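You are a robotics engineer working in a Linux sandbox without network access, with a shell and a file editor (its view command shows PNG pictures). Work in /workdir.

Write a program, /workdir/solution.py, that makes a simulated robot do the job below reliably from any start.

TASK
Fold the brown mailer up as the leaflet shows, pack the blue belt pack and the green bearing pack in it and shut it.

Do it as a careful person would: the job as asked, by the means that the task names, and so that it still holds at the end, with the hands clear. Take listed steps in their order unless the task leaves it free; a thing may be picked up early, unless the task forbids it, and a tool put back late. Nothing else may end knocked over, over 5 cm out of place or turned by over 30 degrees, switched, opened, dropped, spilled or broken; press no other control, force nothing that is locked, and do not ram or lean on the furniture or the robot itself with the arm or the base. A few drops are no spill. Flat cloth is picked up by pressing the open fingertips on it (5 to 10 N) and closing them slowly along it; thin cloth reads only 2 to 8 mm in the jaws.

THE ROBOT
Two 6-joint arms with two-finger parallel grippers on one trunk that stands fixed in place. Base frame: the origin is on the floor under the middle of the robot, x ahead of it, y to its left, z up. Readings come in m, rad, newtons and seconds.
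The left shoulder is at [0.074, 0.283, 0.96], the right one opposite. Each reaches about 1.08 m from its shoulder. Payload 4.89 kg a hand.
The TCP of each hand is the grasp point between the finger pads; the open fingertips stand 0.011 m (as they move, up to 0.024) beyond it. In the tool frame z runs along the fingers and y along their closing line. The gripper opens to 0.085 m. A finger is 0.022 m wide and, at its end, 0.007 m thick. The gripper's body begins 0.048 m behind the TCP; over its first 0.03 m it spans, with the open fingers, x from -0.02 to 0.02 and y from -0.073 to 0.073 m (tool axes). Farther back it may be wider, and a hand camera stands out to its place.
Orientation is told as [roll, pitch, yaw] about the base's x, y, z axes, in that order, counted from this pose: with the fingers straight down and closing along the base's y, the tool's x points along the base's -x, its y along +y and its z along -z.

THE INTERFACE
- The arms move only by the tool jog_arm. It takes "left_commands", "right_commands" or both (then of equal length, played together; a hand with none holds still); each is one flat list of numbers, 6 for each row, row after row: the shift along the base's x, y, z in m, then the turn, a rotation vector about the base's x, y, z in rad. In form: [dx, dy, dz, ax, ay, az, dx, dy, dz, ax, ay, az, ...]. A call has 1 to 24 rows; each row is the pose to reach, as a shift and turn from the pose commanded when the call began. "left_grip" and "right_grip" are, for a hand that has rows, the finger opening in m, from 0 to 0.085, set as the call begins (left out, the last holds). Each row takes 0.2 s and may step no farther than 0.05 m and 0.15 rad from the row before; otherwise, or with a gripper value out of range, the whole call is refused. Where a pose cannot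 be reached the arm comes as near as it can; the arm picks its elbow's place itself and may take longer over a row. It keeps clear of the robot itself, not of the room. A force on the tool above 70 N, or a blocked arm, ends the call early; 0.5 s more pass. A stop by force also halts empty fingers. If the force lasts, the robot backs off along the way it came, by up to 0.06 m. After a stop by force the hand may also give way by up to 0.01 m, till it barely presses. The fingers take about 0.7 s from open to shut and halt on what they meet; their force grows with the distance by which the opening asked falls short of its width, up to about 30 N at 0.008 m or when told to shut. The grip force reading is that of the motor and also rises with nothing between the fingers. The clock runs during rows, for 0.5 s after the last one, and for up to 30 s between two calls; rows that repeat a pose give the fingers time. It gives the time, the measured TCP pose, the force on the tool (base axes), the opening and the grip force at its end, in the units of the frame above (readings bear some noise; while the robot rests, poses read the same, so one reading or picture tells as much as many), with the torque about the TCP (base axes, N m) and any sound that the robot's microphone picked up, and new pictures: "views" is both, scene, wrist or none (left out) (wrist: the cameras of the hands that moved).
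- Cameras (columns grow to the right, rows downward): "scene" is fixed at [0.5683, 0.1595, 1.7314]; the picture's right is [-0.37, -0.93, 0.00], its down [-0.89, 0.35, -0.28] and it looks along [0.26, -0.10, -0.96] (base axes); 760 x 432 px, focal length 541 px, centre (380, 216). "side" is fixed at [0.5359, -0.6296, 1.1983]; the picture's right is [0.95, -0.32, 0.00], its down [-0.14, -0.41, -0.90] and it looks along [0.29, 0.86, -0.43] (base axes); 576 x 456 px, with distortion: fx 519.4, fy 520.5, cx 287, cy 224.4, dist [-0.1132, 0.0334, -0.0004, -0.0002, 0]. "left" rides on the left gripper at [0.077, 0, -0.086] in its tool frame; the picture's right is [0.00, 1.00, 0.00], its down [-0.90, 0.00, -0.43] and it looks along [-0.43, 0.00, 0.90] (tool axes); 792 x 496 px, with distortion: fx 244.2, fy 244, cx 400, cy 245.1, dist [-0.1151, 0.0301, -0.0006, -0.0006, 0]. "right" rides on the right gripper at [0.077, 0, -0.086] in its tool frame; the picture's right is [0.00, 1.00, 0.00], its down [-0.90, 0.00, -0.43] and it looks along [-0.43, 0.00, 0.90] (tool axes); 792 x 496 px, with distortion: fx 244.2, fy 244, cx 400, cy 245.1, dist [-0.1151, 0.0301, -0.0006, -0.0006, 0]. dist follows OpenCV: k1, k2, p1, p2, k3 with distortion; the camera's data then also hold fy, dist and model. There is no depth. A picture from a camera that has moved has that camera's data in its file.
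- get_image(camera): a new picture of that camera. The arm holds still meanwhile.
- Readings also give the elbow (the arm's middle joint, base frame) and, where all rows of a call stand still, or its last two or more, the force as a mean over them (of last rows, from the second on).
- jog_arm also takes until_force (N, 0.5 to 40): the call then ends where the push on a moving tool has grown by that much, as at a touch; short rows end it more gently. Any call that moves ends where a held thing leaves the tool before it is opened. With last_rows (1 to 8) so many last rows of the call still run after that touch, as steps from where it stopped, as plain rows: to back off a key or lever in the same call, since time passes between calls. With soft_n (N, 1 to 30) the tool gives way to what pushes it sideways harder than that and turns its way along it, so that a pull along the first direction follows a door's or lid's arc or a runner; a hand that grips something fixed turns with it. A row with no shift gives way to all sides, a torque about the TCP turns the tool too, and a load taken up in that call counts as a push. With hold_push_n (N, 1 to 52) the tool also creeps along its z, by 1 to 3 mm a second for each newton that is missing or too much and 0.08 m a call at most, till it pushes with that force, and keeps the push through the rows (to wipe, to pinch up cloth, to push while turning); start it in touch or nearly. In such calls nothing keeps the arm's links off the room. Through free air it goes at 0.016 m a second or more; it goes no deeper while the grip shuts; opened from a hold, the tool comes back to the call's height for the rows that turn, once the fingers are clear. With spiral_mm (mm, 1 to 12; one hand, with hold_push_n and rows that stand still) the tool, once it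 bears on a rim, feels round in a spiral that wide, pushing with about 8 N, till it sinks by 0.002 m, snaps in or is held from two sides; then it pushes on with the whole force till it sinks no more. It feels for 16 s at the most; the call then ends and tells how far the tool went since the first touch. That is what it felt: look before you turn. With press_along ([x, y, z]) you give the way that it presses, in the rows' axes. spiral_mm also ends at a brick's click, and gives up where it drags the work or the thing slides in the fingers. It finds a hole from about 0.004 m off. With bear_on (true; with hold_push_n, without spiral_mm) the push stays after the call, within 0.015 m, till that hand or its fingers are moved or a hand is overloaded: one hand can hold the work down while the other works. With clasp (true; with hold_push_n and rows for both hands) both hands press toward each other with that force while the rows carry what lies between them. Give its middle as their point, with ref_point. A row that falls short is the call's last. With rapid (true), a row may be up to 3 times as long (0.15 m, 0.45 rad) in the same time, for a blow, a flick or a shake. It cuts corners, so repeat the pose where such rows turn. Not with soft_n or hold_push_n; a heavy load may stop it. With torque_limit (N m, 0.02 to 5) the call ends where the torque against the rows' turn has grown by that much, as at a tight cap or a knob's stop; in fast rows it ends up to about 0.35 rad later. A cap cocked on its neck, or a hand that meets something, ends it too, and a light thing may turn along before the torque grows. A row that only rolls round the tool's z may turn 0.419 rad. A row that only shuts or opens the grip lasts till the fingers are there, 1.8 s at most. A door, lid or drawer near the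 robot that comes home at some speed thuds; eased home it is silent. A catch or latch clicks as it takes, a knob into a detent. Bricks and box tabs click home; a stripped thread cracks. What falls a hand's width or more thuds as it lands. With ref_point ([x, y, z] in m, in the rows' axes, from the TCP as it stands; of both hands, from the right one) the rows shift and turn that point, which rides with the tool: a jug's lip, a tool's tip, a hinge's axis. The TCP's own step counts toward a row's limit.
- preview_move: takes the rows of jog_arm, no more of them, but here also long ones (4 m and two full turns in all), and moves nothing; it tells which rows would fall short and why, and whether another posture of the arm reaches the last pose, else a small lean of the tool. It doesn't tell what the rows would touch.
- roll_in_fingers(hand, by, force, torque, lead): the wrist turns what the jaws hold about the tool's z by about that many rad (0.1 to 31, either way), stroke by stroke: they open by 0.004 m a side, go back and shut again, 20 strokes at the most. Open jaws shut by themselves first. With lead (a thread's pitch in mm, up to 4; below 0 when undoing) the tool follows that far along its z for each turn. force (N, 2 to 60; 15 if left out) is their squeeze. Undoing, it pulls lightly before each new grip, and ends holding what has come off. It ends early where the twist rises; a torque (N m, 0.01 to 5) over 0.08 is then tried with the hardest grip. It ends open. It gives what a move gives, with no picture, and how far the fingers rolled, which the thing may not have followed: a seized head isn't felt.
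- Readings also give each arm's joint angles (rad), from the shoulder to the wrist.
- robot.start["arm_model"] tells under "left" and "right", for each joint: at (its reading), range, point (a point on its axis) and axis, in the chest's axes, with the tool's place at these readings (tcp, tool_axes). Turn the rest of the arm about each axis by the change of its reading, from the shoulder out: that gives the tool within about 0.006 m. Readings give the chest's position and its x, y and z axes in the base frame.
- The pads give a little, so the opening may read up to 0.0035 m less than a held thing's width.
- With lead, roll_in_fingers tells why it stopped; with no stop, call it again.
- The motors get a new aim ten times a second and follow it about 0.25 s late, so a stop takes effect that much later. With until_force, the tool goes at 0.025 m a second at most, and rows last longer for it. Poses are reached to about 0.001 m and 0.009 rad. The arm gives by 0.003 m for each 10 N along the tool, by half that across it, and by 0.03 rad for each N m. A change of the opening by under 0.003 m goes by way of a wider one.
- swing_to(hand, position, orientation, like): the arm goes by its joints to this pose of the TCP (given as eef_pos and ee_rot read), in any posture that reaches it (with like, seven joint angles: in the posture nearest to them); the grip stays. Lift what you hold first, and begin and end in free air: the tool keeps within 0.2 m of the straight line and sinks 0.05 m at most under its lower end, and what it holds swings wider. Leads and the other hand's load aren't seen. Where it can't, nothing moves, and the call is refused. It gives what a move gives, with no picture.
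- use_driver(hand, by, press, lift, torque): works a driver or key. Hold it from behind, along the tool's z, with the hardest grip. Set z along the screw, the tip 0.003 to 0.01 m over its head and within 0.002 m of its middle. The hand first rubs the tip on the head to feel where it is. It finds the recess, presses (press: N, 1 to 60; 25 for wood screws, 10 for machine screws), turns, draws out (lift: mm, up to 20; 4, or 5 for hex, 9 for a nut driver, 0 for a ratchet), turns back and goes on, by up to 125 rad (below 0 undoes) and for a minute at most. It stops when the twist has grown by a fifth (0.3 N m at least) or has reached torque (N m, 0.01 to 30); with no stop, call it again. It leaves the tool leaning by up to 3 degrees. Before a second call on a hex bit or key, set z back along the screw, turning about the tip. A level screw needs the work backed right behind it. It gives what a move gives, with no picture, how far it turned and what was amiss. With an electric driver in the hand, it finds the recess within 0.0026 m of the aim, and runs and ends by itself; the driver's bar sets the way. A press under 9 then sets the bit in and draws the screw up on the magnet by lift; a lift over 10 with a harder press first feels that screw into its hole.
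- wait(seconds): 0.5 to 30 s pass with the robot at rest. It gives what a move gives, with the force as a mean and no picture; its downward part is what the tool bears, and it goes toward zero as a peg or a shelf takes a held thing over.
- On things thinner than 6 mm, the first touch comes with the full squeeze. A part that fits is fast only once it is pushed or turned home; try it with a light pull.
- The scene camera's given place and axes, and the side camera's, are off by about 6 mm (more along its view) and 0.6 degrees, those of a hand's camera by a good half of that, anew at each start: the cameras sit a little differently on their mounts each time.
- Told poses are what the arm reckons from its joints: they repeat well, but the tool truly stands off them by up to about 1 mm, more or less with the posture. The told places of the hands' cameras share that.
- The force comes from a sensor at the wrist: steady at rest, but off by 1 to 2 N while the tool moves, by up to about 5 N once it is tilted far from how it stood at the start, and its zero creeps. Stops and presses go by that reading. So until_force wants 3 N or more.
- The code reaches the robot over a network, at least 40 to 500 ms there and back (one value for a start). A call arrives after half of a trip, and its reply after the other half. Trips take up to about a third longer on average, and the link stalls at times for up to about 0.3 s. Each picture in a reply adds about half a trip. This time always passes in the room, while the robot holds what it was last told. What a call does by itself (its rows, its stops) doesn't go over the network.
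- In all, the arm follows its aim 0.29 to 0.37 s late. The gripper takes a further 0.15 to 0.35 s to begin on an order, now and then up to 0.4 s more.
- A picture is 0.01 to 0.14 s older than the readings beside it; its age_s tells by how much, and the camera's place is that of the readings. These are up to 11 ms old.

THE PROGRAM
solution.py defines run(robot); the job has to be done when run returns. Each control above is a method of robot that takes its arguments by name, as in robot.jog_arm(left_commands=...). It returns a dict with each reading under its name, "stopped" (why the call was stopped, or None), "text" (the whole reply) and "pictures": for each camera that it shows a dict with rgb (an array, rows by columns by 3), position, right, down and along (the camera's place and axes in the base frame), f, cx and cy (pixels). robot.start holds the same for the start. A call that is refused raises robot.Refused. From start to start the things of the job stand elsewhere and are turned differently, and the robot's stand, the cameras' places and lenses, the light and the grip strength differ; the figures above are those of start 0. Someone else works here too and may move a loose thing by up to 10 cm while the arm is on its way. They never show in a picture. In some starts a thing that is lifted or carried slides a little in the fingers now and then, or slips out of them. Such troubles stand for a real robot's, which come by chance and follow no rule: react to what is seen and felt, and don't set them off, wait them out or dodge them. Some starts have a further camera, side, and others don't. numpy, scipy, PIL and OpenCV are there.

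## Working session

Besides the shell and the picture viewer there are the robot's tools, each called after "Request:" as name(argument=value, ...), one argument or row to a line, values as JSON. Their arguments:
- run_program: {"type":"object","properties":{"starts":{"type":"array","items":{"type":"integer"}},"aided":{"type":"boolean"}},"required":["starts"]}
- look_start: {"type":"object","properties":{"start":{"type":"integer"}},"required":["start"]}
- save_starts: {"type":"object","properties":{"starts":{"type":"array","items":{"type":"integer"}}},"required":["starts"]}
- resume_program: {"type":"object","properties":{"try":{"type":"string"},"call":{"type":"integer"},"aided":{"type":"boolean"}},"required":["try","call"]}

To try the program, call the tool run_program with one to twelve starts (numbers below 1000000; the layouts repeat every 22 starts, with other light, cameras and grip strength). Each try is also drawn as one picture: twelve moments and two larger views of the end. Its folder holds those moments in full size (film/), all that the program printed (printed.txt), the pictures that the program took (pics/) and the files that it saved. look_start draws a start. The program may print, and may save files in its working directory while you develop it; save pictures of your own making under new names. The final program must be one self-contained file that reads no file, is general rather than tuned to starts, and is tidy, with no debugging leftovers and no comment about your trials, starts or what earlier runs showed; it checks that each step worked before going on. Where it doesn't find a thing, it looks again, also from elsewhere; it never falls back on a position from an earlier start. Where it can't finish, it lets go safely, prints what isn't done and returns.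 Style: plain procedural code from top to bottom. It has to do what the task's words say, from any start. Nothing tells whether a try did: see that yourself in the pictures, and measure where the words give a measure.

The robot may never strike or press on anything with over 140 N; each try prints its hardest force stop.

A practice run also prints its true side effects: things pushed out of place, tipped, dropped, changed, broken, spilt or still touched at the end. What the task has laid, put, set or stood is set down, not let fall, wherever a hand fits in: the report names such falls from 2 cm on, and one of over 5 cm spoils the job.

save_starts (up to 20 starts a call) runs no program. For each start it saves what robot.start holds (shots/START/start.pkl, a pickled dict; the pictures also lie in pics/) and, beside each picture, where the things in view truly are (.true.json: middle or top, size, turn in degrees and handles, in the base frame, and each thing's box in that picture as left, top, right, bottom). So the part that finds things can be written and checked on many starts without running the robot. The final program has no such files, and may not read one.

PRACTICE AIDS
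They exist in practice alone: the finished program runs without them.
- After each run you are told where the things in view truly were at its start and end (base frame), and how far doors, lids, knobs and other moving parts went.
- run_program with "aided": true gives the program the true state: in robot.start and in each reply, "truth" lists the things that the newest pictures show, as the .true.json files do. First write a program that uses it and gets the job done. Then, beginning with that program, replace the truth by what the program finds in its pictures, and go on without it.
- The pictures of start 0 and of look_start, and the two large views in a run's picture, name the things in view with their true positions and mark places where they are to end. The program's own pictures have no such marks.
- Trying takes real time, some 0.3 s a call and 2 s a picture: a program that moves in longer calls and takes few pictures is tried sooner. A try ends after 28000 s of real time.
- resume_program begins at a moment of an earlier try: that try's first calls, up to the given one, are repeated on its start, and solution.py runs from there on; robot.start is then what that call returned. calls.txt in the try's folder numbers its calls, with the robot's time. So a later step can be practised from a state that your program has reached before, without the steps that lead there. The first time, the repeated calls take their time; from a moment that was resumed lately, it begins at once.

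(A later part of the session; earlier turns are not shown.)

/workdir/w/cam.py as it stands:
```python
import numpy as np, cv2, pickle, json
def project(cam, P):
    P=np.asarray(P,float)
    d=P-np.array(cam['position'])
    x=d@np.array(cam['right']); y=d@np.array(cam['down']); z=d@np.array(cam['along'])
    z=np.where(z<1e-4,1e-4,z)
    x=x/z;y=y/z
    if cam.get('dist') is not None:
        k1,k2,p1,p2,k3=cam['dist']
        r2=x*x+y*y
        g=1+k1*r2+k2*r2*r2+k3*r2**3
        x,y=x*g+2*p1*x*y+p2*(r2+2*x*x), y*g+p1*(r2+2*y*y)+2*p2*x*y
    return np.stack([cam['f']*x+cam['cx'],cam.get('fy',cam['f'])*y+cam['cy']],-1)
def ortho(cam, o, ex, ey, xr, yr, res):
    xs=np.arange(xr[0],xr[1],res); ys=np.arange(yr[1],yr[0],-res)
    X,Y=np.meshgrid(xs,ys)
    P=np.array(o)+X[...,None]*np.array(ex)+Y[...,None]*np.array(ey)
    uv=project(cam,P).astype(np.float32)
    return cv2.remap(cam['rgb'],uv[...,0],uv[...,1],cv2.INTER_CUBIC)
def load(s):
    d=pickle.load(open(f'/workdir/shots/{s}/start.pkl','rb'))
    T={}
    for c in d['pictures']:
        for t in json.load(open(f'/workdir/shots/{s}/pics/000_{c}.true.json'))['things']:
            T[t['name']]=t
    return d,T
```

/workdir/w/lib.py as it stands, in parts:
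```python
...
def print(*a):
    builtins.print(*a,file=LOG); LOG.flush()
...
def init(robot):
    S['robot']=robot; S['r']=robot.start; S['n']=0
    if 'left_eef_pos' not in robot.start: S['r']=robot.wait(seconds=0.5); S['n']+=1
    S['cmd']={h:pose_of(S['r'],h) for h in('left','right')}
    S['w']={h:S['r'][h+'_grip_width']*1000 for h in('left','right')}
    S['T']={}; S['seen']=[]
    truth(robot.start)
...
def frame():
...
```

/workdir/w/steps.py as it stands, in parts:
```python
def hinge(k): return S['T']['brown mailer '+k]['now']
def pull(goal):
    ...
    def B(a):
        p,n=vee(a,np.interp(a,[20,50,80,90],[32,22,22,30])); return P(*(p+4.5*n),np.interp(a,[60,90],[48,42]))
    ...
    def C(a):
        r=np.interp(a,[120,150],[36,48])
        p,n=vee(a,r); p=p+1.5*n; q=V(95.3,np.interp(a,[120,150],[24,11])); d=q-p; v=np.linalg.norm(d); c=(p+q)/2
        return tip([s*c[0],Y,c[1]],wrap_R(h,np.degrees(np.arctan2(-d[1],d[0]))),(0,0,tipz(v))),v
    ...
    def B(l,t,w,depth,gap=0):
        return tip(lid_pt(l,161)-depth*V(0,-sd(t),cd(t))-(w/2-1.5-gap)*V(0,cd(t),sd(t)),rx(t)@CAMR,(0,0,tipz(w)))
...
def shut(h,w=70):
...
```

View /tmp/m.png

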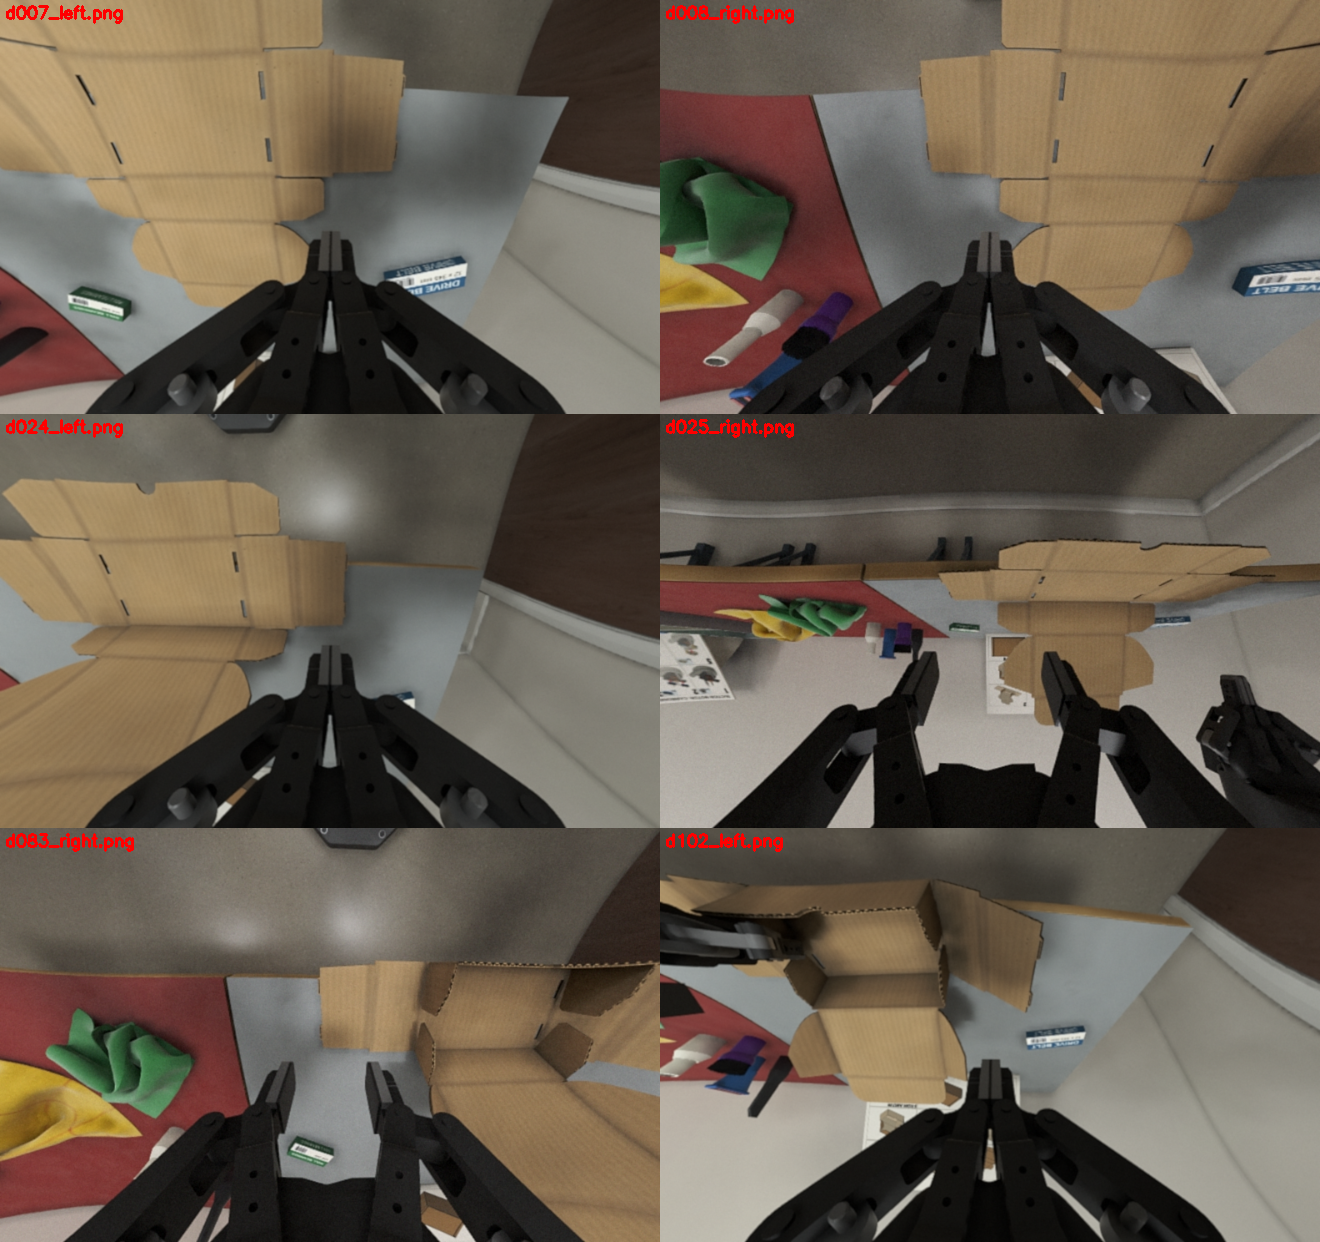

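```bash
cd /workdir; python3 - <<'E'
import sys; sys.path.insert(0,'w')
from cam import *
ims=[]
for s in range(24):
    d,T=load(s); i=d['pictures']['scene']['rgb'][...,::-1].copy(); i=cv2.resize(i,(380,216)); cv2.putText(i,str(s),(5,18),0,0.6,(0,0,255),2); ims.append(i)
cv2.imwrite('/tmp/m.png',np.vstack([np.hstack(ims[i:i+4]) for i in range(0,24,4)]))
for s in range(24):
    d,T=load(s); print(s,np.round(d['left_eef_pos'],2),np.round(d['right_eef_pos'],2),np.round(d['pictures']['scene']['position'],2),list(d['pictures']),d['pictures']['left']['rgb'].shape,round(d['pictures']['left']['f']),T['brown mailer']['centre'][2])
E
```

```text
0 [0.67 0.35 1.01] [ 0.55 -0.1   1.06] [0.57 0.16 1.73] ['scene', 'right', 'left', 'side'] (496, 792, 3) 244 0.741
1 [0.6  0.39 1.01] [ 0.67 -0.23  1.06] [0.62 0.32 1.73] ['scene', 'right', 'left', 'side'] (496, 792, 3) 244 0.741
2 [0.34 0.67 1.08] [ 0.66 -0.15  1.  ] [0.41 0.41 2.24] ['scene', 'right', 'left', 'side'] (496, 792, 3) 244 0.741
3 [0.7  0.39 1.02] [ 0.64 -0.28  1.02] [ 0.62 -0.03  1.74] ['scene', 'right', 'left', 'side'] (496, 792, 3) 244 0.741
4 [0.7  0.39 1.02] [ 0.68 -0.24  1.  ] [ 0.57 -0.04  1.7 ] ['scene', 'right', 'left', 'side'] (496, 792, 3) 244 0.741
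5 [0.66 0.47 0.98] [ 0.55 -0.6   0.98] [0.48 0.09 1.92] ['scene', 'right', 'left', 'side'] (496, 792, 3) 244 0.741
6 [0.64 0.42 1.07] [ 0.42 -0.57  0.98] [ 0.51 -0.36  1.89] ['scene', 'right', 'left', 'side'] (496, 792, 3) 244 0.741
7 [0.6  0.35 1.06] [ 0.58 -0.22  1.01] [0.31 0.16 2.04] ['scene', 'right', 'left', 'side'] (496, 792, 3) 244 0.741
8 [0.52 0.35 1.07] [ 0.55 -0.11  1.04] [0.65 0.43 1.69] ['scene', 'right', 'left', 'side'] (496, 792, 3) 244 0.741
9 [0.42 0.44 1.  ] [0.56 0.   1.03] [0.7  0.05 1.77] ['scene', 'right', 'left', 'side'] (496, 792, 3) 244 0.741
10 [0.6  0.35 1.01] [ 0.58 -0.16  0.98] [0.6  0.18 1.73] ['scene', 'right', 'left', 'side'] (496, 792, 3) 244 0.741
11 [0.5  0.34 1.02] [ 0.55 -0.13  0.97] [ 0.58 -0.1   1.67] ['scene', 'right', 'left', 'side'] (496, 792, 3) 244 0.741
12 [0.44 0.34 1.02] [ 0.56 -0.08  1.02] [ 0.76 -0.03  1.67] ['scene', 'right', 'left', 'side'] (496, 792, 3) 244 0.741
13 [0.71 0.37 0.98] [ 0.55 -0.11  1.02] [0.63 0.13 1.75] ['scene', 'right', 'left', 'side'] (496, 792, 3) 244 0.741
14 [0.68 0.42 1.06] [ 0.54 -0.14  1.04] [0.64 0.23 1.75] ['scene', 'right', 'left', 'side'] (496, 792, 3) 244 0.741
15 [0.68 0.42 1.  ] [ 0.58 -0.14  0.98] [0.64 0.12 1.73] ['scene', 'right', 'left', 'side'] (496, 792, 3) 244 0.741
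16 [0.49 0.34 0.97] [ 0.43 -0.52  1.06] [0.59 0.07 1.99] ['scene', 'right', 'left', 'side'] (496, 792, 3) 244 0.741
17 [0.55 0.32 1.04] [ 0.64 -0.2   1.03] [0.59 0.12 1.74] ['scene', 'right', 'left', 'side'] (496, 792, 3) 244 0.741
18 [0.62 0.51 0.98] [ 0.55 -0.12  1.02] [0.5  0.16 1.73] ['scene', 'right', 'left', 'side'] (496, 792, 3) 244 0.741
19 [0.66 0.34 1.07] [ 0.62 -0.18  0.99] [0.49 0.04 1.72] ['scene', 'right', 'left', 'side'] (496, 792, 3) 244 0.741
20 [0.62 0.3  1.03] [ 0.64 -0.2   1.04] [ 0.58 -0.06  1.72] ['scene', 'right', 'left', 'side'] (496, 792, 3) 244 0.741
21 [0.59 0.39 1.01] [ 0.56 -0.04  1.07] [0.65 0.11 1.75] ['scene', 'right', 'left', 'side'] (496, 792, 3) 244 0.741
22 [0.54 0.33 1.04] [ 0.54 -0.15  1.05] [0.55 0.3  1.71] ['scene', 'right', 'left', 'side'] (496, 792, 3) 244 0.741
23 [0.61 0.31 0.98] [ 0.66 -0.13  0.99] [0.62 0.04 1.73] ['scene', 'right', 'left', 'side'] (496, 792, 3) 244 0.741
```

View /tmp/m.png

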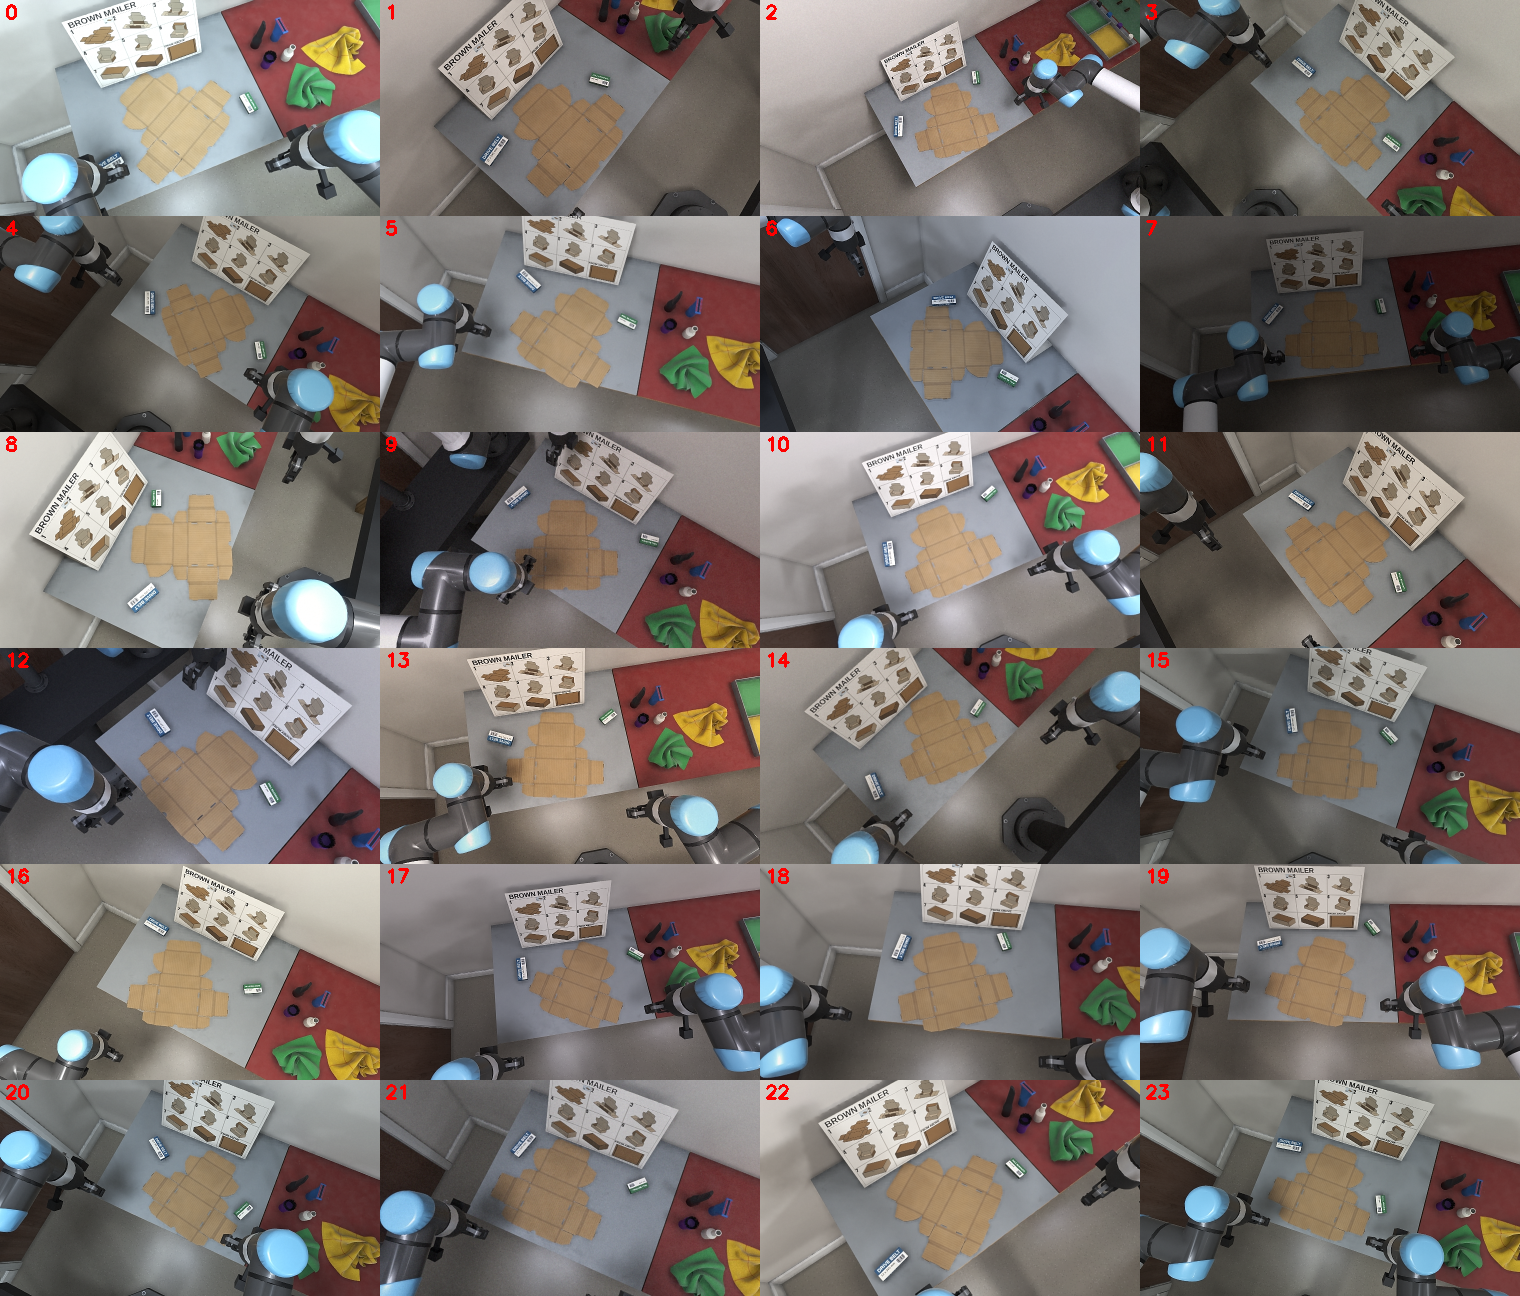

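```bash
cd /workdir; mkdir -p n; cat > n/a_base.py <<'E'
"""Fold a roll-end mailer, pack two packs in it and shut it.

Lengths are in mm and angles in degrees. Most places are given in the mailer's
frame: origin on the table under the middle of its base, x to the right as seen
from its front, y toward the lid, z up.
"""
import cv2
import numpy as np
from scipy.spatial.transform import Rotation

HANDS = ('left', 'right')
SIDE = {'left': -1, 'right': 1}
OTHER = {'left': 'right', 'right': 'left'}
TABLE = 740.0
DOWN = np.diag([-1.0, 1.0, -1.0])

S = {}


class GiveUp(Exception):
    """A step did not work and cannot be made good."""


# ---------------------------------------------------------------- geometry

def vec(*a):
    return np.array(a, float)


def unit(v):
    v = np.asarray(v, float)
    return v / np.linalg.norm(v)


def sin(a):
    return np.sin(np.radians(a))


def cos(a):
    return np.cos(np.radians(a))


def turn(rotvec):
    return cv2.Rodrigues(np.radians(np.asarray(rotvec, float)))[0]


def rx(a):
    return turn([a, 0, 0])


def ry(a):
    return turn([0, a, 0])


def rz(a):
    return turn([0, 0, a])


def rotvec_of(R):
    return Rotation.from_matrix(R).as_rotvec(degrees=True)


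def wrap(a, period=360):
    return (a + period / 2) % period - period / 2

E
cat > n/b_see.py <<'E'

# ---------------------------------------------------------------- the mailer's shape

def rectangle(x0, x1, y0, y1):
    return [(x0, y0), (x1, y0), (x1, y1), (x0, y1)]


def make_panels():
    """Name -> (parent, a point of its crease, way it runs from there, outline on the flat blank)."""
    notch = [(10 * cos(a), -114.5 + 10 * sin(a)) for a in range(180, -1, -30)]
    ear = [(0, 2.5), (47, 2.5), (51, 6), (51, 41), (27, 54), (0, 56)]
    wing = [(0, 2.5), (23, 12), (38, 30), (48, 50), (48, 83), (0, 102)]
    flap = [(77, 224), (77, 255), (74, 265.5), (66.5, 273), (56.5, 275.5)]
    panels = {
        'base': (None, None, None, rectangle(-93.3, 93.3, -56.5, 56.5)),
        'front': ('base', (0, -56.5), (0, -1), [(90, -114.5), (90, -56.5), (-90, -56.5), (-90, -114.5)] + notch),
        'back': ('base', (0, 56.5), (0, 1), rectangle(-90, 90, 56.5, 114.5)),
        'lid': ('back', (0, 114.5), (0, 1), rectangle(-82, 82, 114.5, 224)),
        'flap': ('lid', (0, 224), (0, 1), flap + [(-x, y) for x, y in flap[::-1]]),
    }
    for h, s in SIDE.items():
        for wall, e in (('front', -1), ('back', 1)):
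            outline = [(s * (90 + r), e * (56.5 + d)) for r, d in ear]
            panels[f'{h} {wall} ear'] = (wall, (s * 90, 0), (s, 0), outline)
        panels[h + ' outer'] = ('base', (s * 93.3, 0), (s, 0), rectangle(s * 93.3, s * 151.3, -57, 57))
        panels[h + ' top'] = (h + ' outer', (s * 151.3, 0), (s, 0), rectangle(s * 151.3, s * 158.1, -55, 55))
        panels[h + ' inner'] = (h + ' top', (s * 158.1, 0), (s, 0), rectangle(s * 158.1, s * 213.3, -52.5, 52.5))
        panels[h + ' wing'] = ('lid', (s * 82, 0), (s, 0), [(s * (82 + d), 114.5 + t) for d, t in wing])
    return panels


def make_rim(panels):
    """Points along the outlines: panel number, place, direction along the edge, direction out of the panel."""
    rows = []
    for i, (_, _, _, outline) in enumerate(panels.values()):
        a = np.array(outline, float)
        b = np.roll(a, -1, 0)
        sense = np.sign((a[:, 0] * b[:, 1] - a[:, 1] * b[:, 0]).sum())
        for p, q in zip(a, b):
            n = int(np.linalg.norm(q - p) / 4)
            t = unit(q - p)
            for k in range(n):
                rows.append([i, *(p + (q - p) * (k + 0.5) / n), 1.5, *t, 0, sense * t[1], -sense * t[0], 0])
    rows = np.array(rows)
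    return rows[:, 0].astype(int), rows[:, 1:4], rows[:, 4:7], rows[:, 7:10]


PANELS = make_panels()
RIM = make_rim(PANELS)
POSE = ('x', 'y', 'yaw', 'z', 'roll', 'pitch')


def flat_mailer(x, y, yaw):
    return {**dict.fromkeys(PANELS, 0.0), 'x': x, 'y': y, 'yaw': yaw, 'z': TABLE, 'roll': 0.0, 'pitch': 0.0}


def place_panels(q):
    """Turn and shift of each panel from the flat blank into the base frame."""
    placed = {}
    for name, (parent, point, way, _) in PANELS.items():
        if parent is None:
            placed[name] = rz(q['yaw']) @ ry(q['roll']) @ rx(q['pitch']), vec(q['x'], q['y'], q['z'])
        else:
            R, t = placed[parent]
            fold = turn(q[name] * vec(way[1], -way[0], 0))
            c = vec(*point, 1.5)
            placed[name] = R @ fold, t + R @ (c - fold @ c)
    return np.array([p[0] for p in placed.values()]), np.array([p[1] for p in placed.values()])


# ---------------------------------------------------------------- pictures

def make_shot(name, picture):
    """A picture with its camera and the colour measures that the searches use."""
    rgb = cv2.GaussianBlur(picture['rgb'].astype(np.float32), (0, 0), 0.7)
    light = np.percentile(rgb[::4, ::4].max(2), 95)
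    logs = np.log(rgb + 0.04 * light)
    dist = picture.get('dist')
    return {
        'name': name, 'rgb': rgb, 'bright': rgb.max(2) / light,
        'red': logs[..., 0] - logs[..., 1], 'yellow': logs[..., 1] - logs[..., 2],
        'position': 1000 * vec(*picture['position']),
        'axes': np.array([picture['right'], picture['down'], picture['along']], float).T,
        'focal': vec(picture['f'], picture.get('fy') or picture['f']),
        'centre': vec(picture['cx'], picture['cy']),
        'dist': np.zeros(5) if dist is None else vec(*dist),
    }


def mount(shot, q):
    """The camera's place and axes, corrected for the way it sits on its mount."""
    e = vec(*(q.get((shot['name'], i), 0.0) for i in range(6)))
    return shot['position'] + shot['axes'] @ e[:3], shot['axes'] @ turn(e[3:])


def project(shot, q, points):
    """Pixels of points in the base frame, and whether each lies well before the lens."""
    position, axes = mount(shot, q)
    c = (points - position) @ axes
    depth = np.maximum(c[..., 2], 0.3 * np.linalg.norm(c[..., :2], axis=-1) + 1)
    x, y = c[..., 0] / depth, c[..., 1] / depth
    k1, k2, p1, p2, k3 = shot['dist']
    r2 = x * x + y * y
    g = 1 + r2 * (k1 + r2 * (k2 + r2 * k3))
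    u = x * g + 2 * p1 * x * y + p2 * (r2 + 2 * x * x)
    v = y * g + p1 * (r2 + 2 * y * y) + 2 * p2 * x * y
    return np.stack([u, v], -1) * shot['focal'] + shot['centre'], depth == c[..., 2]


def sample(image, pixels, outside=np.nan):
    grid = pixels.astype(np.float32)
    flat = grid.ndim == 2
    out = cv2.remap(image, grid[None] if flat else grid, None, cv2.INTER_LINEAR, borderValue=(outside,) * 3)
    return out[0] if flat else out


def table_grid(x0, x1, y0, y1, step, z):
    x, y = np.meshgrid(np.arange(x0, x1, step), np.arange(y0, y1, step))
    return np.stack([x, y, np.full_like(x, z)], -1)


def from_above(shot, q, grid, key):
    pixels, ahead = project(shot, q, grid)
    pixels[~ahead] = -9
    return sample(shot[key], pixels)


def silhouette(shot, q):
    """Mask of the mailer in a picture, at twice the picture's size."""
    rows, cols = shot['red'].shape
    mask = np.zeros((2 * rows, 2 * cols), np.uint8)
    R, t = place_panels(q)
    for i, (_, _, _, outline) in enumerate(PANELS.values()):
        a = np.array(outline, float)
        ring = (a[:, None] + (np.roll(a, -1, 0) - a)[:, None] * np.arange(8)[:, None] / 8).reshape(-1, 2)
        for z in (0, 1.5, 3):
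            pixels = project(shot, q, np.c_[ring, np.full(len(ring), z)] @ R[i].T + t[i])[0]
            cv2.fillPoly(mask, [np.round(16 * (2 * pixels + 0.5)).astype(np.int32)], 255, shift=4)
    return mask


def learn_card(shot, q):
    """Note the card's colour in this camera, from where the mailer is known to lie."""
    inside = cv2.erode(silhouette(shot, q)[::2, ::2], np.ones((7, 7))) > 0
    inside &= shot['bright'] > 0.35
    if inside.sum() > 500:
        S['card', shot['name']] = np.median(shot['red'][inside]), np.median(shot['yellow'][inside])


def cardness(shot):
    """About 1 on card, 0 on the room behind it, not a number where it is too dark to tell."""
    if 'card' not in shot:
        red0, yellow0 = S['card', shot['name']]
        red, yellow = shot['red'] - red0, shot['yellow'] - yellow0
        off_hue = np.maximum(np.abs(0.85 * red - 0.53 * yellow) - 0.09, 0)
        card = np.clip(1 + (red + yellow) / 0.42, 0, 1) - off_hue / 0.12
        card[(shot['bright'] < 0.27) & (card < 0.5)] = np.nan
        shot['card'] = np.clip(card, 0, 1).astype(np.float32)
    return shot['card']


def match_outline(shot, q, reach):
    """Pair points of the mailer's expected outline with the nearest edge of card in the picture."""
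    panel, flat, along, out = RIM
    R, t = place_panels(q)
    R, t = R[panel], t[panel]
    points = np.einsum('nij,nj->ni', R, flat) + t
    pixels, ahead = project(shot, q, points)
    step = lambda d: project(shot, q, points + np.einsum('nij,nj->ni', R, d))[0] - pixels
    tangent = step(along)
    length = np.linalg.norm(tangent, axis=1) + 1e-9
    normal = tangent[:, ::-1] * [1, -1] / length[:, None]
    normal *= np.where((normal * step(out)).sum(1) < 0, -1, 1)[:, None]
    face = step(np.tile(vec(0, 0, 1.5), (len(flat), 1)))
    sign = np.where((normal * face).sum(1) < 0, -1, 1)[:, None]
    flat, pixels = flat + sign * vec(0, 0, 1.5), pixels + sign * face
    mask = silhouette(shot, q)
    free = lambda d: sample(mask, 2 * (pixels + d * normal) + 0.5, 255) < 64
    keep = ahead & free(1.5) & free(3.5) & (length > 0.2)
    panel, flat, pixels, normal, length = panel[keep], flat[keep], pixels[keep], normal[keep], length[keep]
    if not keep.any():
        return None
    offsets = np.arange(-reach - 4, reach + 5.0)
    profile = sample(cardness(shot), pixels[:, None] + offsets[:, None] * normal[:, None])
    n = len(offsets) - 7
    window = np.stack([profile[:, i:i + n] for i in range(8)])
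    inner, outer = window[:2].mean(0), window[6:].mean(0)
    edge = (window[3] >= 0.5) & (window[4] < 0.5) & (inner > 0.6) & (outer < 0.4) & (inner - outer > 0.45)
    place = offsets[:n] + 1.5 + np.clip((window[2:6] - outer) / np.maximum(inner - outer, 0.1), 0, 1).sum(0)
    edge &= np.isfinite(place)
    best = np.where(edge, np.abs(place), np.inf).argmin(1)
    rows = np.arange(len(best))
    found = edge[rows, best]
    visible = np.isfinite(profile[:, reach:reach + 9]).all(1)
    goal = (pixels * normal).sum(1) + place[rows, best]
    return {'panel': panel[found], 'flat': flat[found], 'normal': normal[found], 'goal': goal[found],
            'weight': np.minimum(length[found], 1), 'visible': visible.sum()}


def misfit(matches, q):
    out = []
    for shot, m in matches:
        R, t = place_panels({**q, **shot.get('fixed', {})})
        points = np.einsum('nij,nj->ni', R[m['panel']], m['flat']) + t[m['panel']]
        out.append((project(shot, q, points)[0] * m['normal']).sum(1) - m['goal'])
    return np.concatenate(out)


def fit_mailer(shots, guess, slack, reaches=(30, 22, 16, 10, 6, 4, 3)):
    """Fit the values named in slack to the outlines in the shots.

    Gives the new values, the share of the outline that agrees, and the doubt left in each value.
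    """
    q = dict(guess)
    names = list(slack)
    firmness = 1 / vec(*slack.values()) ** 2
    for reach in reaches:
        matches = [(shot, match_outline(shot, {**q, **shot.get('fixed', {})}, reach)) for shot in shots]
        matches = [(shot, m) for shot, m in matches if m and len(m['goal'])]
        if not matches:
            return dict(guess), 0.0, dict(slack)
        error = misfit(matches, q)
        slope = np.stack([(misfit(matches, {**q, k: q.get(k, 0.0) + 0.05}) - error) / 0.05 for k in names], 1)
        drift = vec(*(q.get(k, 0.0) - guess.get(k, 0.0) for k in names))
        weights = np.concatenate([m['weight'] for _, m in matches]) / 4
        change = np.zeros(len(names))
        for scale in (reach / 2, reach / 3, reach / 4, reach / 4):
            w = weights / (1 + ((error + slope @ change) / scale) ** 2) ** 2 / max(1, scale)
            normal = slope.T @ (slope * w[:, None]) + np.diag(firmness)
            change = -np.linalg.solve(normal, slope.T @ (w * error) + firmness * drift)
        for k, d in zip(names, change):
            q[k] = q.get(k, 0.0) + d
    agree = (np.abs(error + slope @ change) < 2).sum() / max(sum(m['visible'] for _, m in matches), 30)
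    return q, agree, dict(zip(names, np.sqrt(np.diag(np.linalg.inv(normal)))))


def spot_blank(shot):
    """Rough place of the flat blank: the best match of its shape with what is brown."""
    step, half = 5.0, 64
    grid = table_grid(-100, 1400, -900, 1000, step, TABLE + 3)
    red, yellow = (np.nan_to_num(from_above(shot, {}, grid, k)) for k in ('red', 'yellow'))
    brown = np.clip(np.minimum(1.6 * red, yellow), -0.2, 0.5).astype(np.float32)
    best = (-1, None)
    for yaw in range(-180, 180, 5):
        shape = np.zeros((2 * half + 1,) * 2, np.uint8)
        for _, _, _, outline in PANELS.values():
            corners = np.array(outline, float) @ rz(yaw)[:2, :2].T / step + half
            cv2.fillPoly(shape, [np.round(corners).astype(np.int32)], 1)
        margin = cv2.dilate(shape, np.ones((13, 13))) - shape
        inside = shape - cv2.erode(shape, np.ones((13, 13)))
        pattern = (inside / inside.sum() - margin / margin.sum()).astype(np.float32)
        _, score, _, (i, j) = cv2.minMaxLoc(cv2.matchTemplate(brown, pattern, cv2.TM_CCORR))
        if score > best[0]:
            best = (score, flat_mailer(*grid[j + half, i + half, :2], yaw))
    return best[1] if best[0] > 0.12 else None

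E
cat > n/t.py <<'E'
import sys,pickle,json,time,glob
sys.path.insert(0,'/workdir/w')
exec(open('/workdir/n/a_base.py').read()); exec(open('/workdir/n/b_see.py').read())
import cam as C
np.set_printoptions(precision=2,suppress=True,linewidth=200)
NAMES={'front wall':'front','back wall':'back','lid':'lid','tuck flap':'flap'}
for h in HANDS:
    NAMES.update({h+' outer wall':h+' outer',h+' wall top':h+' top',h+' inner wall':h+' inner',h+' front ear':h+' front ear',h+' back ear':h+' back ear',h+' lid wing':h+' wing'})
def overlay(shot,q,reach=3):
    im=np.clip(shot['rgb'][...,::-1]*(200/np.percentile(shot['rgb'],95)),0,255).astype(np.uint8).copy()
    q={**q,**shot.get('fixed',{})}
    m=silhouette(shot,q)[::2,::2]; im[(m-cv2.erode(m,np.ones((2,2))))>0]=(255,0,0)
    mm=match_outline(shot,q,reach)
    if mm:
        R,t=place_panels(q); P=np.einsum('nij,nj->ni',R[mm['panel']],mm['flat'])+t[mm['panel']]; px=project(shot,q,P)[0]
        px=px+mm['normal']*(mm['goal']-(px*mm['normal']).sum(1))[:,None]
        for p in px: cv2.circle(im,(int(round(p[0])),int(round(p[1]))),1,(0,0,255),-1)
    return im
def mos(ims,n=2,sz=None):
    sz=sz or (ims[0].shape[1],ims[0].shape[0]); ims=[cv2.resize(i,sz) for i in ims]
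    while len(ims)%n: ims.append(ims[0]*0)
    cv2.imwrite('/tmp/m.png',np.vstack([np.hstack(ims[i:i+n]) for i in range(0,len(ims),n)]))
E
cat > /tmp/t1.py <<'E'
exec(open('/workdir/n/t.py').read())
for s in range(24):
    d,T=C.load(s); t0=time.time()
    sh=make_shot('scene',d['pictures']['scene']); q=spot_blank(sh); learn_card(sh,q); t1=time.time()
    q,a,dd=fit_mailer([sh],q,{'x':20,'y':20,'yaw':10,'z':20},(10,6,4,3))
    m=T['brown mailer']; print(s,vec(q['x']-1000*m['centre'][0],q['y']-1000*m['centre'][1],q['z']-740,wrap(q['yaw']-m['yaw']),a,t1-t0,time.time()-t1),vec(*S['card','scene']))
E
python3 /tmp/t1.py
```

```text
0 [-7.01 14.02  5.49 -0.11  0.99  0.25  0.04] [0.09 0.23]
1 [ 3.3  -5.93  6.71 -0.45  0.99  0.17  0.05] [0.22 0.28]
2 [12.87  4.64 -2.78  0.58  0.95  0.21  0.05] [0.2  0.26]
3 [ 1.39  0.46  7.92 -0.23  0.99  0.21  0.05] [0.18 0.31]
4 [  9.52   1.52 -11.62  -0.23   0.99   0.22   0.05] [0.19 0.32]
5 [-4.91 -0.55  5.7  -0.23  0.97  0.22  0.05] [0.16 0.26]
6 [-5.89  7.06  0.95  0.19  0.99  0.2   0.04] [0.14 0.19]
7 [  8.33  -1.48 -16.29   0.48   0.99   0.2    0.05] [0.22 0.33]
8 [ 7.16 -0.09 15.15  0.06  0.99  0.21  0.05] [0.15 0.27]
9 [-9.62 12.36 -2.8  -0.22  0.93  0.22  0.05] [0.23 0.26]
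10 [ 8.08  4.56  1.88 -0.02  0.99  0.21  0.05] [0.17 0.23]
11 [ 9.69 18.91 -2.37  0.35  0.99  0.24  0.05] [0.22 0.33]
12 [ 0.15  1.92 -7.28 -0.07  0.99  0.23  0.05] [0.16 0.18]
13 [  2.67  17.47 -11.75   0.36   0.99   0.23   0.04] [0.22 0.32]
14 [10.88 -0.32  1.43 -0.06  0.99  0.22  0.05] [0.2  0.31]
15 [3.04 1.34 0.14 0.35 0.99 0.22 0.05] [0.18 0.26]
16 [  3.27  -5.44 -12.41  -0.14   0.99   0.23   0.04] [0.17 0.31]
17 [ 0.31 10.02  1.54 -0.87  0.99  0.22  0.04] [0.21 0.24]
18 [-7.25  5.69 -1.89 -0.21  0.96  0.22  0.05] [0.19 0.27]
19 [ 6.75 -4.35  6.78 -1.05  0.98  0.23  0.05] [0.2  0.29]
20 [ 5.94  1.99  5.91 -0.34  0.97  0.22  0.05] [0.14 0.25]
21 [0.15 3.18 6.94 0.3  0.99 0.23 0.05] [0.18 0.23]
22 [ 5.13 -2.24 -0.59 -0.18  0.99  0.25  0.05] [0.18 0.28]
23 [ 2.46 -2.07 -9.63 -0.42  0.99  0.24  0.05] [0.16 0.28]
```

```bash
cd /workdir; ls n
cat > /tmp/t2.py <<'E'
exec(open('/workdir/n/t.py').read())
D=pickle.load(open('/workdir/runs/037_start11/data.pkl','rb'))
print(sorted({t['name'] for d in D for t in d['truth'] if 'mailer' in t['name']}))
print([t for t in D[0]['truth'] if t['name'] in('brown mailer','brown mailer back wall','brown mailer inside')])
E
python3 /tmp/t2.py
```

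```text
a_base.py
b_see.py
t.py
['brown mailer', 'brown mailer back wall', 'brown mailer front wall', 'brown mailer inside', 'brown mailer left back ear', 'brown mailer left front ear', 'brown mailer left inner wall', 'brown mailer left lid wing', 'brown mailer left outer wall', 'brown mailer left wall top', 'brown mailer lid', 'brown mailer right back ear', 'brown mailer right front ear', 'brown mailer right inner wall', 'brown mailer right lid wing', 'brown mailer right outer wall', 'brown mailer right wall top', 'brown mailer tuck flap']
[{'name': 'brown mailer', 'centre': [0.641, 0.139, 0.742], 'size': [0.186, 0.113, 0.003], 'yaw': -90.0, 'tilt': 0, 'foot_top_z': [0.74, 0.743]}, {'name': 'brown mailer inside', 'top': [0.645, 0.139, 0.743], 'size': [0.142, 0.086], 'yaw': -90.0}, {'name': 'brown mailer back wall', 'centre': [0.726, 0.139, 0.742], 'moves': 'turns', 'axis': [0.0, -1.0, 0.0], 'pivot': [0.697, 0.139, 0.742], 'now': -0.0, 'shut_open': [90.0, 0.0]}]
```

```bash
cd /workdir; cat >> n/t.py <<'E'
def truth_q(q,tr):
    q=dict(q); T={t['name']:t for t in tr}
    for k,v in NAMES.items():
        if 'brown mailer '+k in T: q[v]=T['brown mailer '+k]['now']
    if 'brown mailer' in T:
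        m=T['brown mailer']; a=m['yaw']; A=[(0,0)]; B=[m['centre'][:2]]
        for k,p in {'left outer wall':(-93.3,0),'right outer wall':(93.3,0),'front wall':(0,-56.5),'back wall':(0,56.5)}.items():
            if 'brown mailer '+k in T: A.append(p); B.append(T['brown mailer '+k]['pivot'][:2])
        A=vec(*A); B=1000*vec(*B)
        if len(A)>2:
            a0=A-A.mean(0); b0=B-B.mean(0); a=float(np.clip(np.degrees(np.arctan2((a0[:,0]*b0[:,1]-a0[:,1]*b0[:,0]).sum(),(a0*b0).sum())),a-.5,a+.5))
        q['x'],q['y']=(B-A@rz(a)[:2,:2].T).mean(0); q['yaw']=a
    return q
def load_run(r):
    D=pickle.load(open('/workdir/runs/%s/data.pkl'%r,'rb')); q=flat_mailer(0,0,0)
    for d in D:
        q=truth_q(q,d['truth'] or []); d['q']=q
        d['shot']=lambda d=d: make_shot(d['c'],{**d['cam'],'rgb':cv2.imread('/workdir/runs/%s/d%03d_%s.png'%(r,d['n'],d['c']))[...,::-1]})
    return D
CAM={(h,i):(3 if i<3 else 0.35) for h in HANDS for i in range(6)}
E
cat > /tmp/t2.py <<'E'
exec(open('/workdir/n/t.py').read())
ims=[]
for r in ('037_start11','037_start1','037_start3'):
    D=load_run(r); sh=[d['shot']() for d in D[:2]]; q0=D[1]['q']
    for s in sh: learn_card(s,q0)
    t=time.time(); q,a,dd=fit_mailer(sh,q0,{'x':.3,'y':.3,'yaw':.2,**CAM})
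    print(r,a,time.time()-t,[S['card',h] for h in HANDS]); print(vec(*(q[k] for k in CAM)),vec(*(dd[k] for k in CAM)))
    ims+=[overlay(s,q) for s in sh]
mos(ims[:4])
E
python3 /tmp/t2.py
```

```text
037_start11 0.9061728395061729 0.22808194160461426 [(np.float32(0.15516806), np.float32(0.31301618)), (np.float32(0.18249083), np.float32(0.31243324))]
[-0.4  -2.22  1.01  0.02  0.27 -0.15  1.99 -3.59  1.72  0.2  -0.13  0.04] [1.   1.1  0.74 0.22 0.18 0.17 1.05 1.04 0.75 0.2  0.2  0.17]
037_start1 0.9154929577464789 0.2252640724182129 [(np.float32(0.18150663), np.float32(0.27932763)), (np.float32(0.19133186), np.float32(0.2836814))]
[-3.76 -6.03  0.45  0.12 -0.1   0.48  2.65  0.65  2.51 -0.14 -0.08  0.2 ] [0.82 1.04 0.7  0.2  0.16 0.17 1.04 1.15 0.74 0.24 0.2  0.17]
037_start3 0.8762886597938144 0.22911429405212402 [(np.float32(0.1739254), np.float32(0.25901413)), (np.float32(0.16452885), np.float32(0.26677752))]
[-0.8   1.96  1.51 -0.15  0.1  -0.01  0.81  3.03  3.68 -0.14 -0.31  0.23] [1.01 1.09 0.73 0.22 0.18 0.17 1.06 1.07 0.76 0.21 0.2  0.17]
```

View /tmp/m.png

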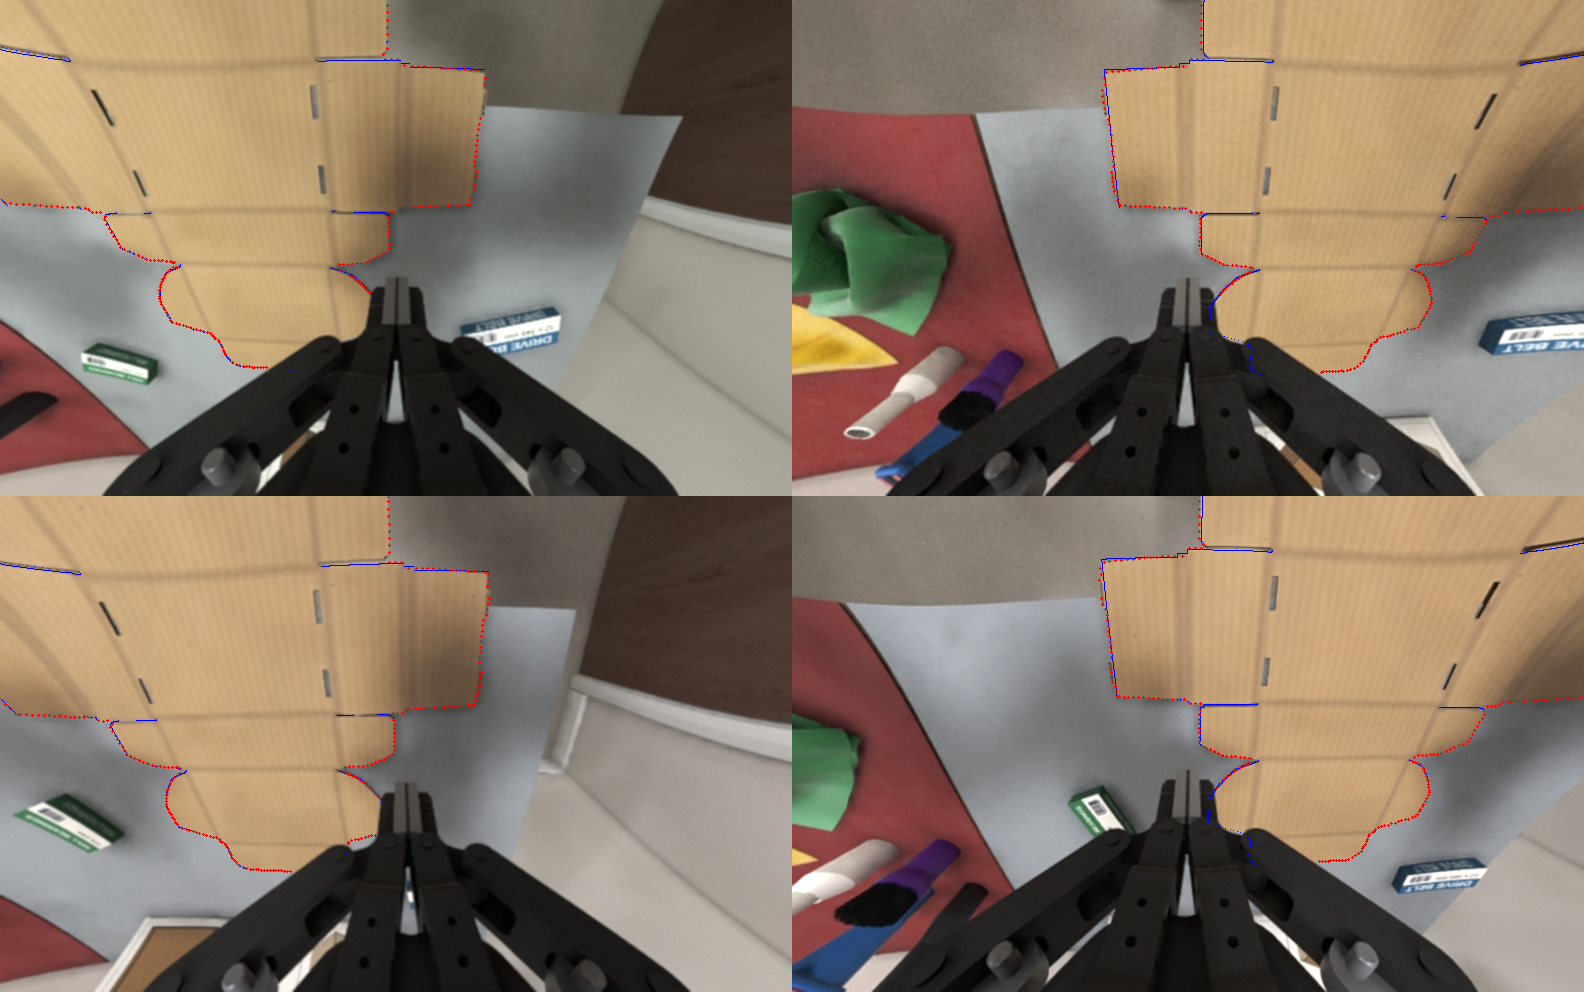

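```bash
cd /workdir; cat > /tmp/t3.py <<'E'
exec(open('/workdir/n/t.py').read())
rng=np.random.default_rng(0); ims=[]
ANG=[k for k in PANELS if k!='base']
for r in sys.argv[1:]:
    D=load_run(r); sh=[d['shot']() for d in D[:2]]; q0=D[1]['q']
    for s in sh: learn_card(s,q0)
    cal,a,dd=fit_mailer(sh,q0,{'x':.3,'y':.3,'yaw':.2,**CAM}); cal={k:cal[k] for k in CAM}
    for d,e in zip(D,D[1:]):
        if 'both_look' in d['where'][0] and 'both_look' in e['where'][0] and d['c']=='left' or (d['n'] in(24,) ):
            qt={**e['q'],**cal}; sh=[d['shot'](),e['shot']()]
            slack={'x':6,'y':6,'yaw':3}
            for k in ANG: slack[k]=(0.7 if abs(qt[k])<2 else 2 if any(w in k for w in('top','inner')) else 6)
            for trial in range(2):
                g=dict(qt)
                for k in slack: g[k]+=rng.normal()*slack[k]*0.7
                t=time.time(); q,a,dd=fit_mailer(sh,g,slack)
                print(r,d['n'],'%.2f %.2fs'%(a,time.time()-t),vec(*(q[k]-qt[k] for k in('x','y','yaw','front','back','lid','left wing','right wing','left outer','right outer'))).round(1),vec(*(dd[k] for k in('x','y','yaw','front','back','lid'))).round(1))
            ims+=[overlay(s,q) for s in sh]
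mos(ims[:18],3,(600,376))
E
python3 /tmp/t3.py 037_start11 037_start1
```

```text
037_start11 24 0.45 0.28s [ 0.3  0.4 -0.1  0.8  1.8  0.2 -9.8  0.2 -0.2 -0.1] [0.3 0.4 0.2 0.3 0.6 0.7]
037_start11 24 0.48 0.27s [ 0.3  0.5 -0.1  0.8  1.8  0.4 -0.9 -0.1 -0.1  0.1] [0.3 0.4 0.2 0.3 0.6 0.7]
037_start11 50 0.80 0.29s [-0.6  1.1 -0.4  1.7 -0.3  0.2  0.  -1.   0.9  0.5] [0.3 0.3 0.1 0.4 0.4 0.6]
037_start11 50 0.81 0.28s [-0.8  1.  -0.4  1.9 -0.4  0.7 -0.8 -6.   0.7  0.2] [0.3 0.3 0.1 0.4 0.4 0.6]
037_start11 82 0.86 0.29s [ 0.1 -0.6  0.1  0.6  0.7 -0.3 -5.4  0.8  0.8  0.8] [0.4 0.4 0.2 0.5 0.6 0.7]
037_start11 82 0.83 0.28s [ 1.4  0.  -0.2 -0.5  0.5  0.2  1.4  0.9  1.9 -0.2] [0.5 0.5 0.2 0.5 0.6 0.7]
037_start11 102 0.69 0.29s [ 1.   0.1  0.1  0.2  0.9 -1.8  1.6  5.1 -1.1 -0.5] [0.2 0.4 0.1 0.7 0.6 0.7]
037_start11 102 0.69 0.28s [ 1.   0.3  0.   0.5  1.2 -2.3  1.9  4.9 -1.2 -0.6] [0.2 0.4 0.1 0.7 0.6 0.7]
037_start11 142 0.86 0.30s [  1.4  -0.2  -0.2 -11.5   1.2  -1.1   4.3   3.5   0.9  -0.7] [0.1 0.4 0.1 0.6 0.7 1. ]
037_start11 142 0.85 0.25s [ 1.2  0.  -0.3  4.2  1.  -0.9  3.1  2.4  1.2 -0.3] [0.1 0.4 0.1 5.6 0.8 1. ]
037_start11 149 0.54 0.28s [-8.8  0.2 -3.2 -0.5 -3.   3.3 -2.6  0.2  5.4  6.2] [0.3 0.8 0.3 5.5 2.  2.2]
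037_start11 149 0.47 0.27s [ 2.   0.4 -0.1 -3.7  0.  -0.1 -4.  -0.5  1.3 -2.1] [0.2 0.7 0.1 5.  0.9 1.1]
037_start11 188 0.88 0.29s [ 1.1  0.4 -0.1 -1.4 -0.2  1.1  7.1  1.9  0.8  0.2] [0.2 0.4 0.1 0.7 0.5 0.7]
037_start11 188 0.89 0.30s [ 1.1  0.5 -0.1 -1.3 -0.1  0.8  8.6  3.   0.7  0. ] [0.2 0.3 0.1 0.6 0.5 0.7]
037_start11 191 0.87 0.29s [ 1.6  0.6 -0.2 -1.6  0.6 -0.1 -5.4  0.4  1.4 -0. ] [0.2 0.3 0.1 0.7 0.5 0.6]
037_start11 191 0.88 0.28s [ 1.6  0.6 -0.2 -1.6  0.4  0.2  1.5  0.3  1.3  0.1] [0.2 0.3 0.1 0.7 0.5 0.6]
037_start11 214 0.92 0.29s [ 1.3  1.   0.2  2.  -0.2  1.6 -1.2  0.9  3.  -0.1] [0.4 0.5 0.2 0.6 0.5 0.6]
037_start11 214 0.92 0.28s [ 1.3  1.1  0.2  2.1 -0.3  1.6 -0.8  1.1  3.4  0. ] [0.4 0.5 0.2 0.6 0.5 0.6]
037_start1 24 0.44 0.26s [ 1.6  0.7  0.5  0.5  1.6  0.   6.2 -0.7  0.8 -0.1] [0.4 0.5 0.2 0.4 0.7 0.7]
037_start1 24 0.44 0.23s [1.5 0.8 0.4 0.7 1.6 0.1 5.7 0.6 0.2 0.1] [0.4 0.5 0.2 0.4 0.7 0.7]
037_start1 50 0.81 0.27s [-0.2  0.5  0.2  1.4  0.2 -0.3  0.2 -0.1  0.1  0. ] [0.3 0.3 0.1 0.4 0.4 0.6]
037_start1 50 0.78 0.27s [ 0.2  0.6  0.2  0.9  0.5 -0.8  1.   1.5 -0.2  0. ] [0.3 0.3 0.1 0.4 0.4 0.6]
037_start1 82 0.84 0.28s [ 0.3  0.7  0.   0.8  0.1 -0.3  7.6  0.2  1.2  0.4] [0.5 0.5 0.2 0.6 0.6 0.7]
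037_start1 82 0.84 0.26s [-0.   0.6  0.2  1.  -0.3  0.3 -1.   0.4  1.   0.5] [0.4 0.4 0.2 0.5 0.6 0.7]
037_start1 102 0.65 0.29s [ 1.2 -0.2  0.2  4.4  1.  -1.4  1.8  4.7 -0.7  0. ] [0.2 0.4 0.1 0.7 0.6 0.8]
037_start1 102 0.64 0.28s [  1.4  -0.8   0.3 -13.1   0.6  -1.4   0.9  -0.4  -0.8   0.1] [0.2 0.5 0.1 0.6 0.7 0.9]
```

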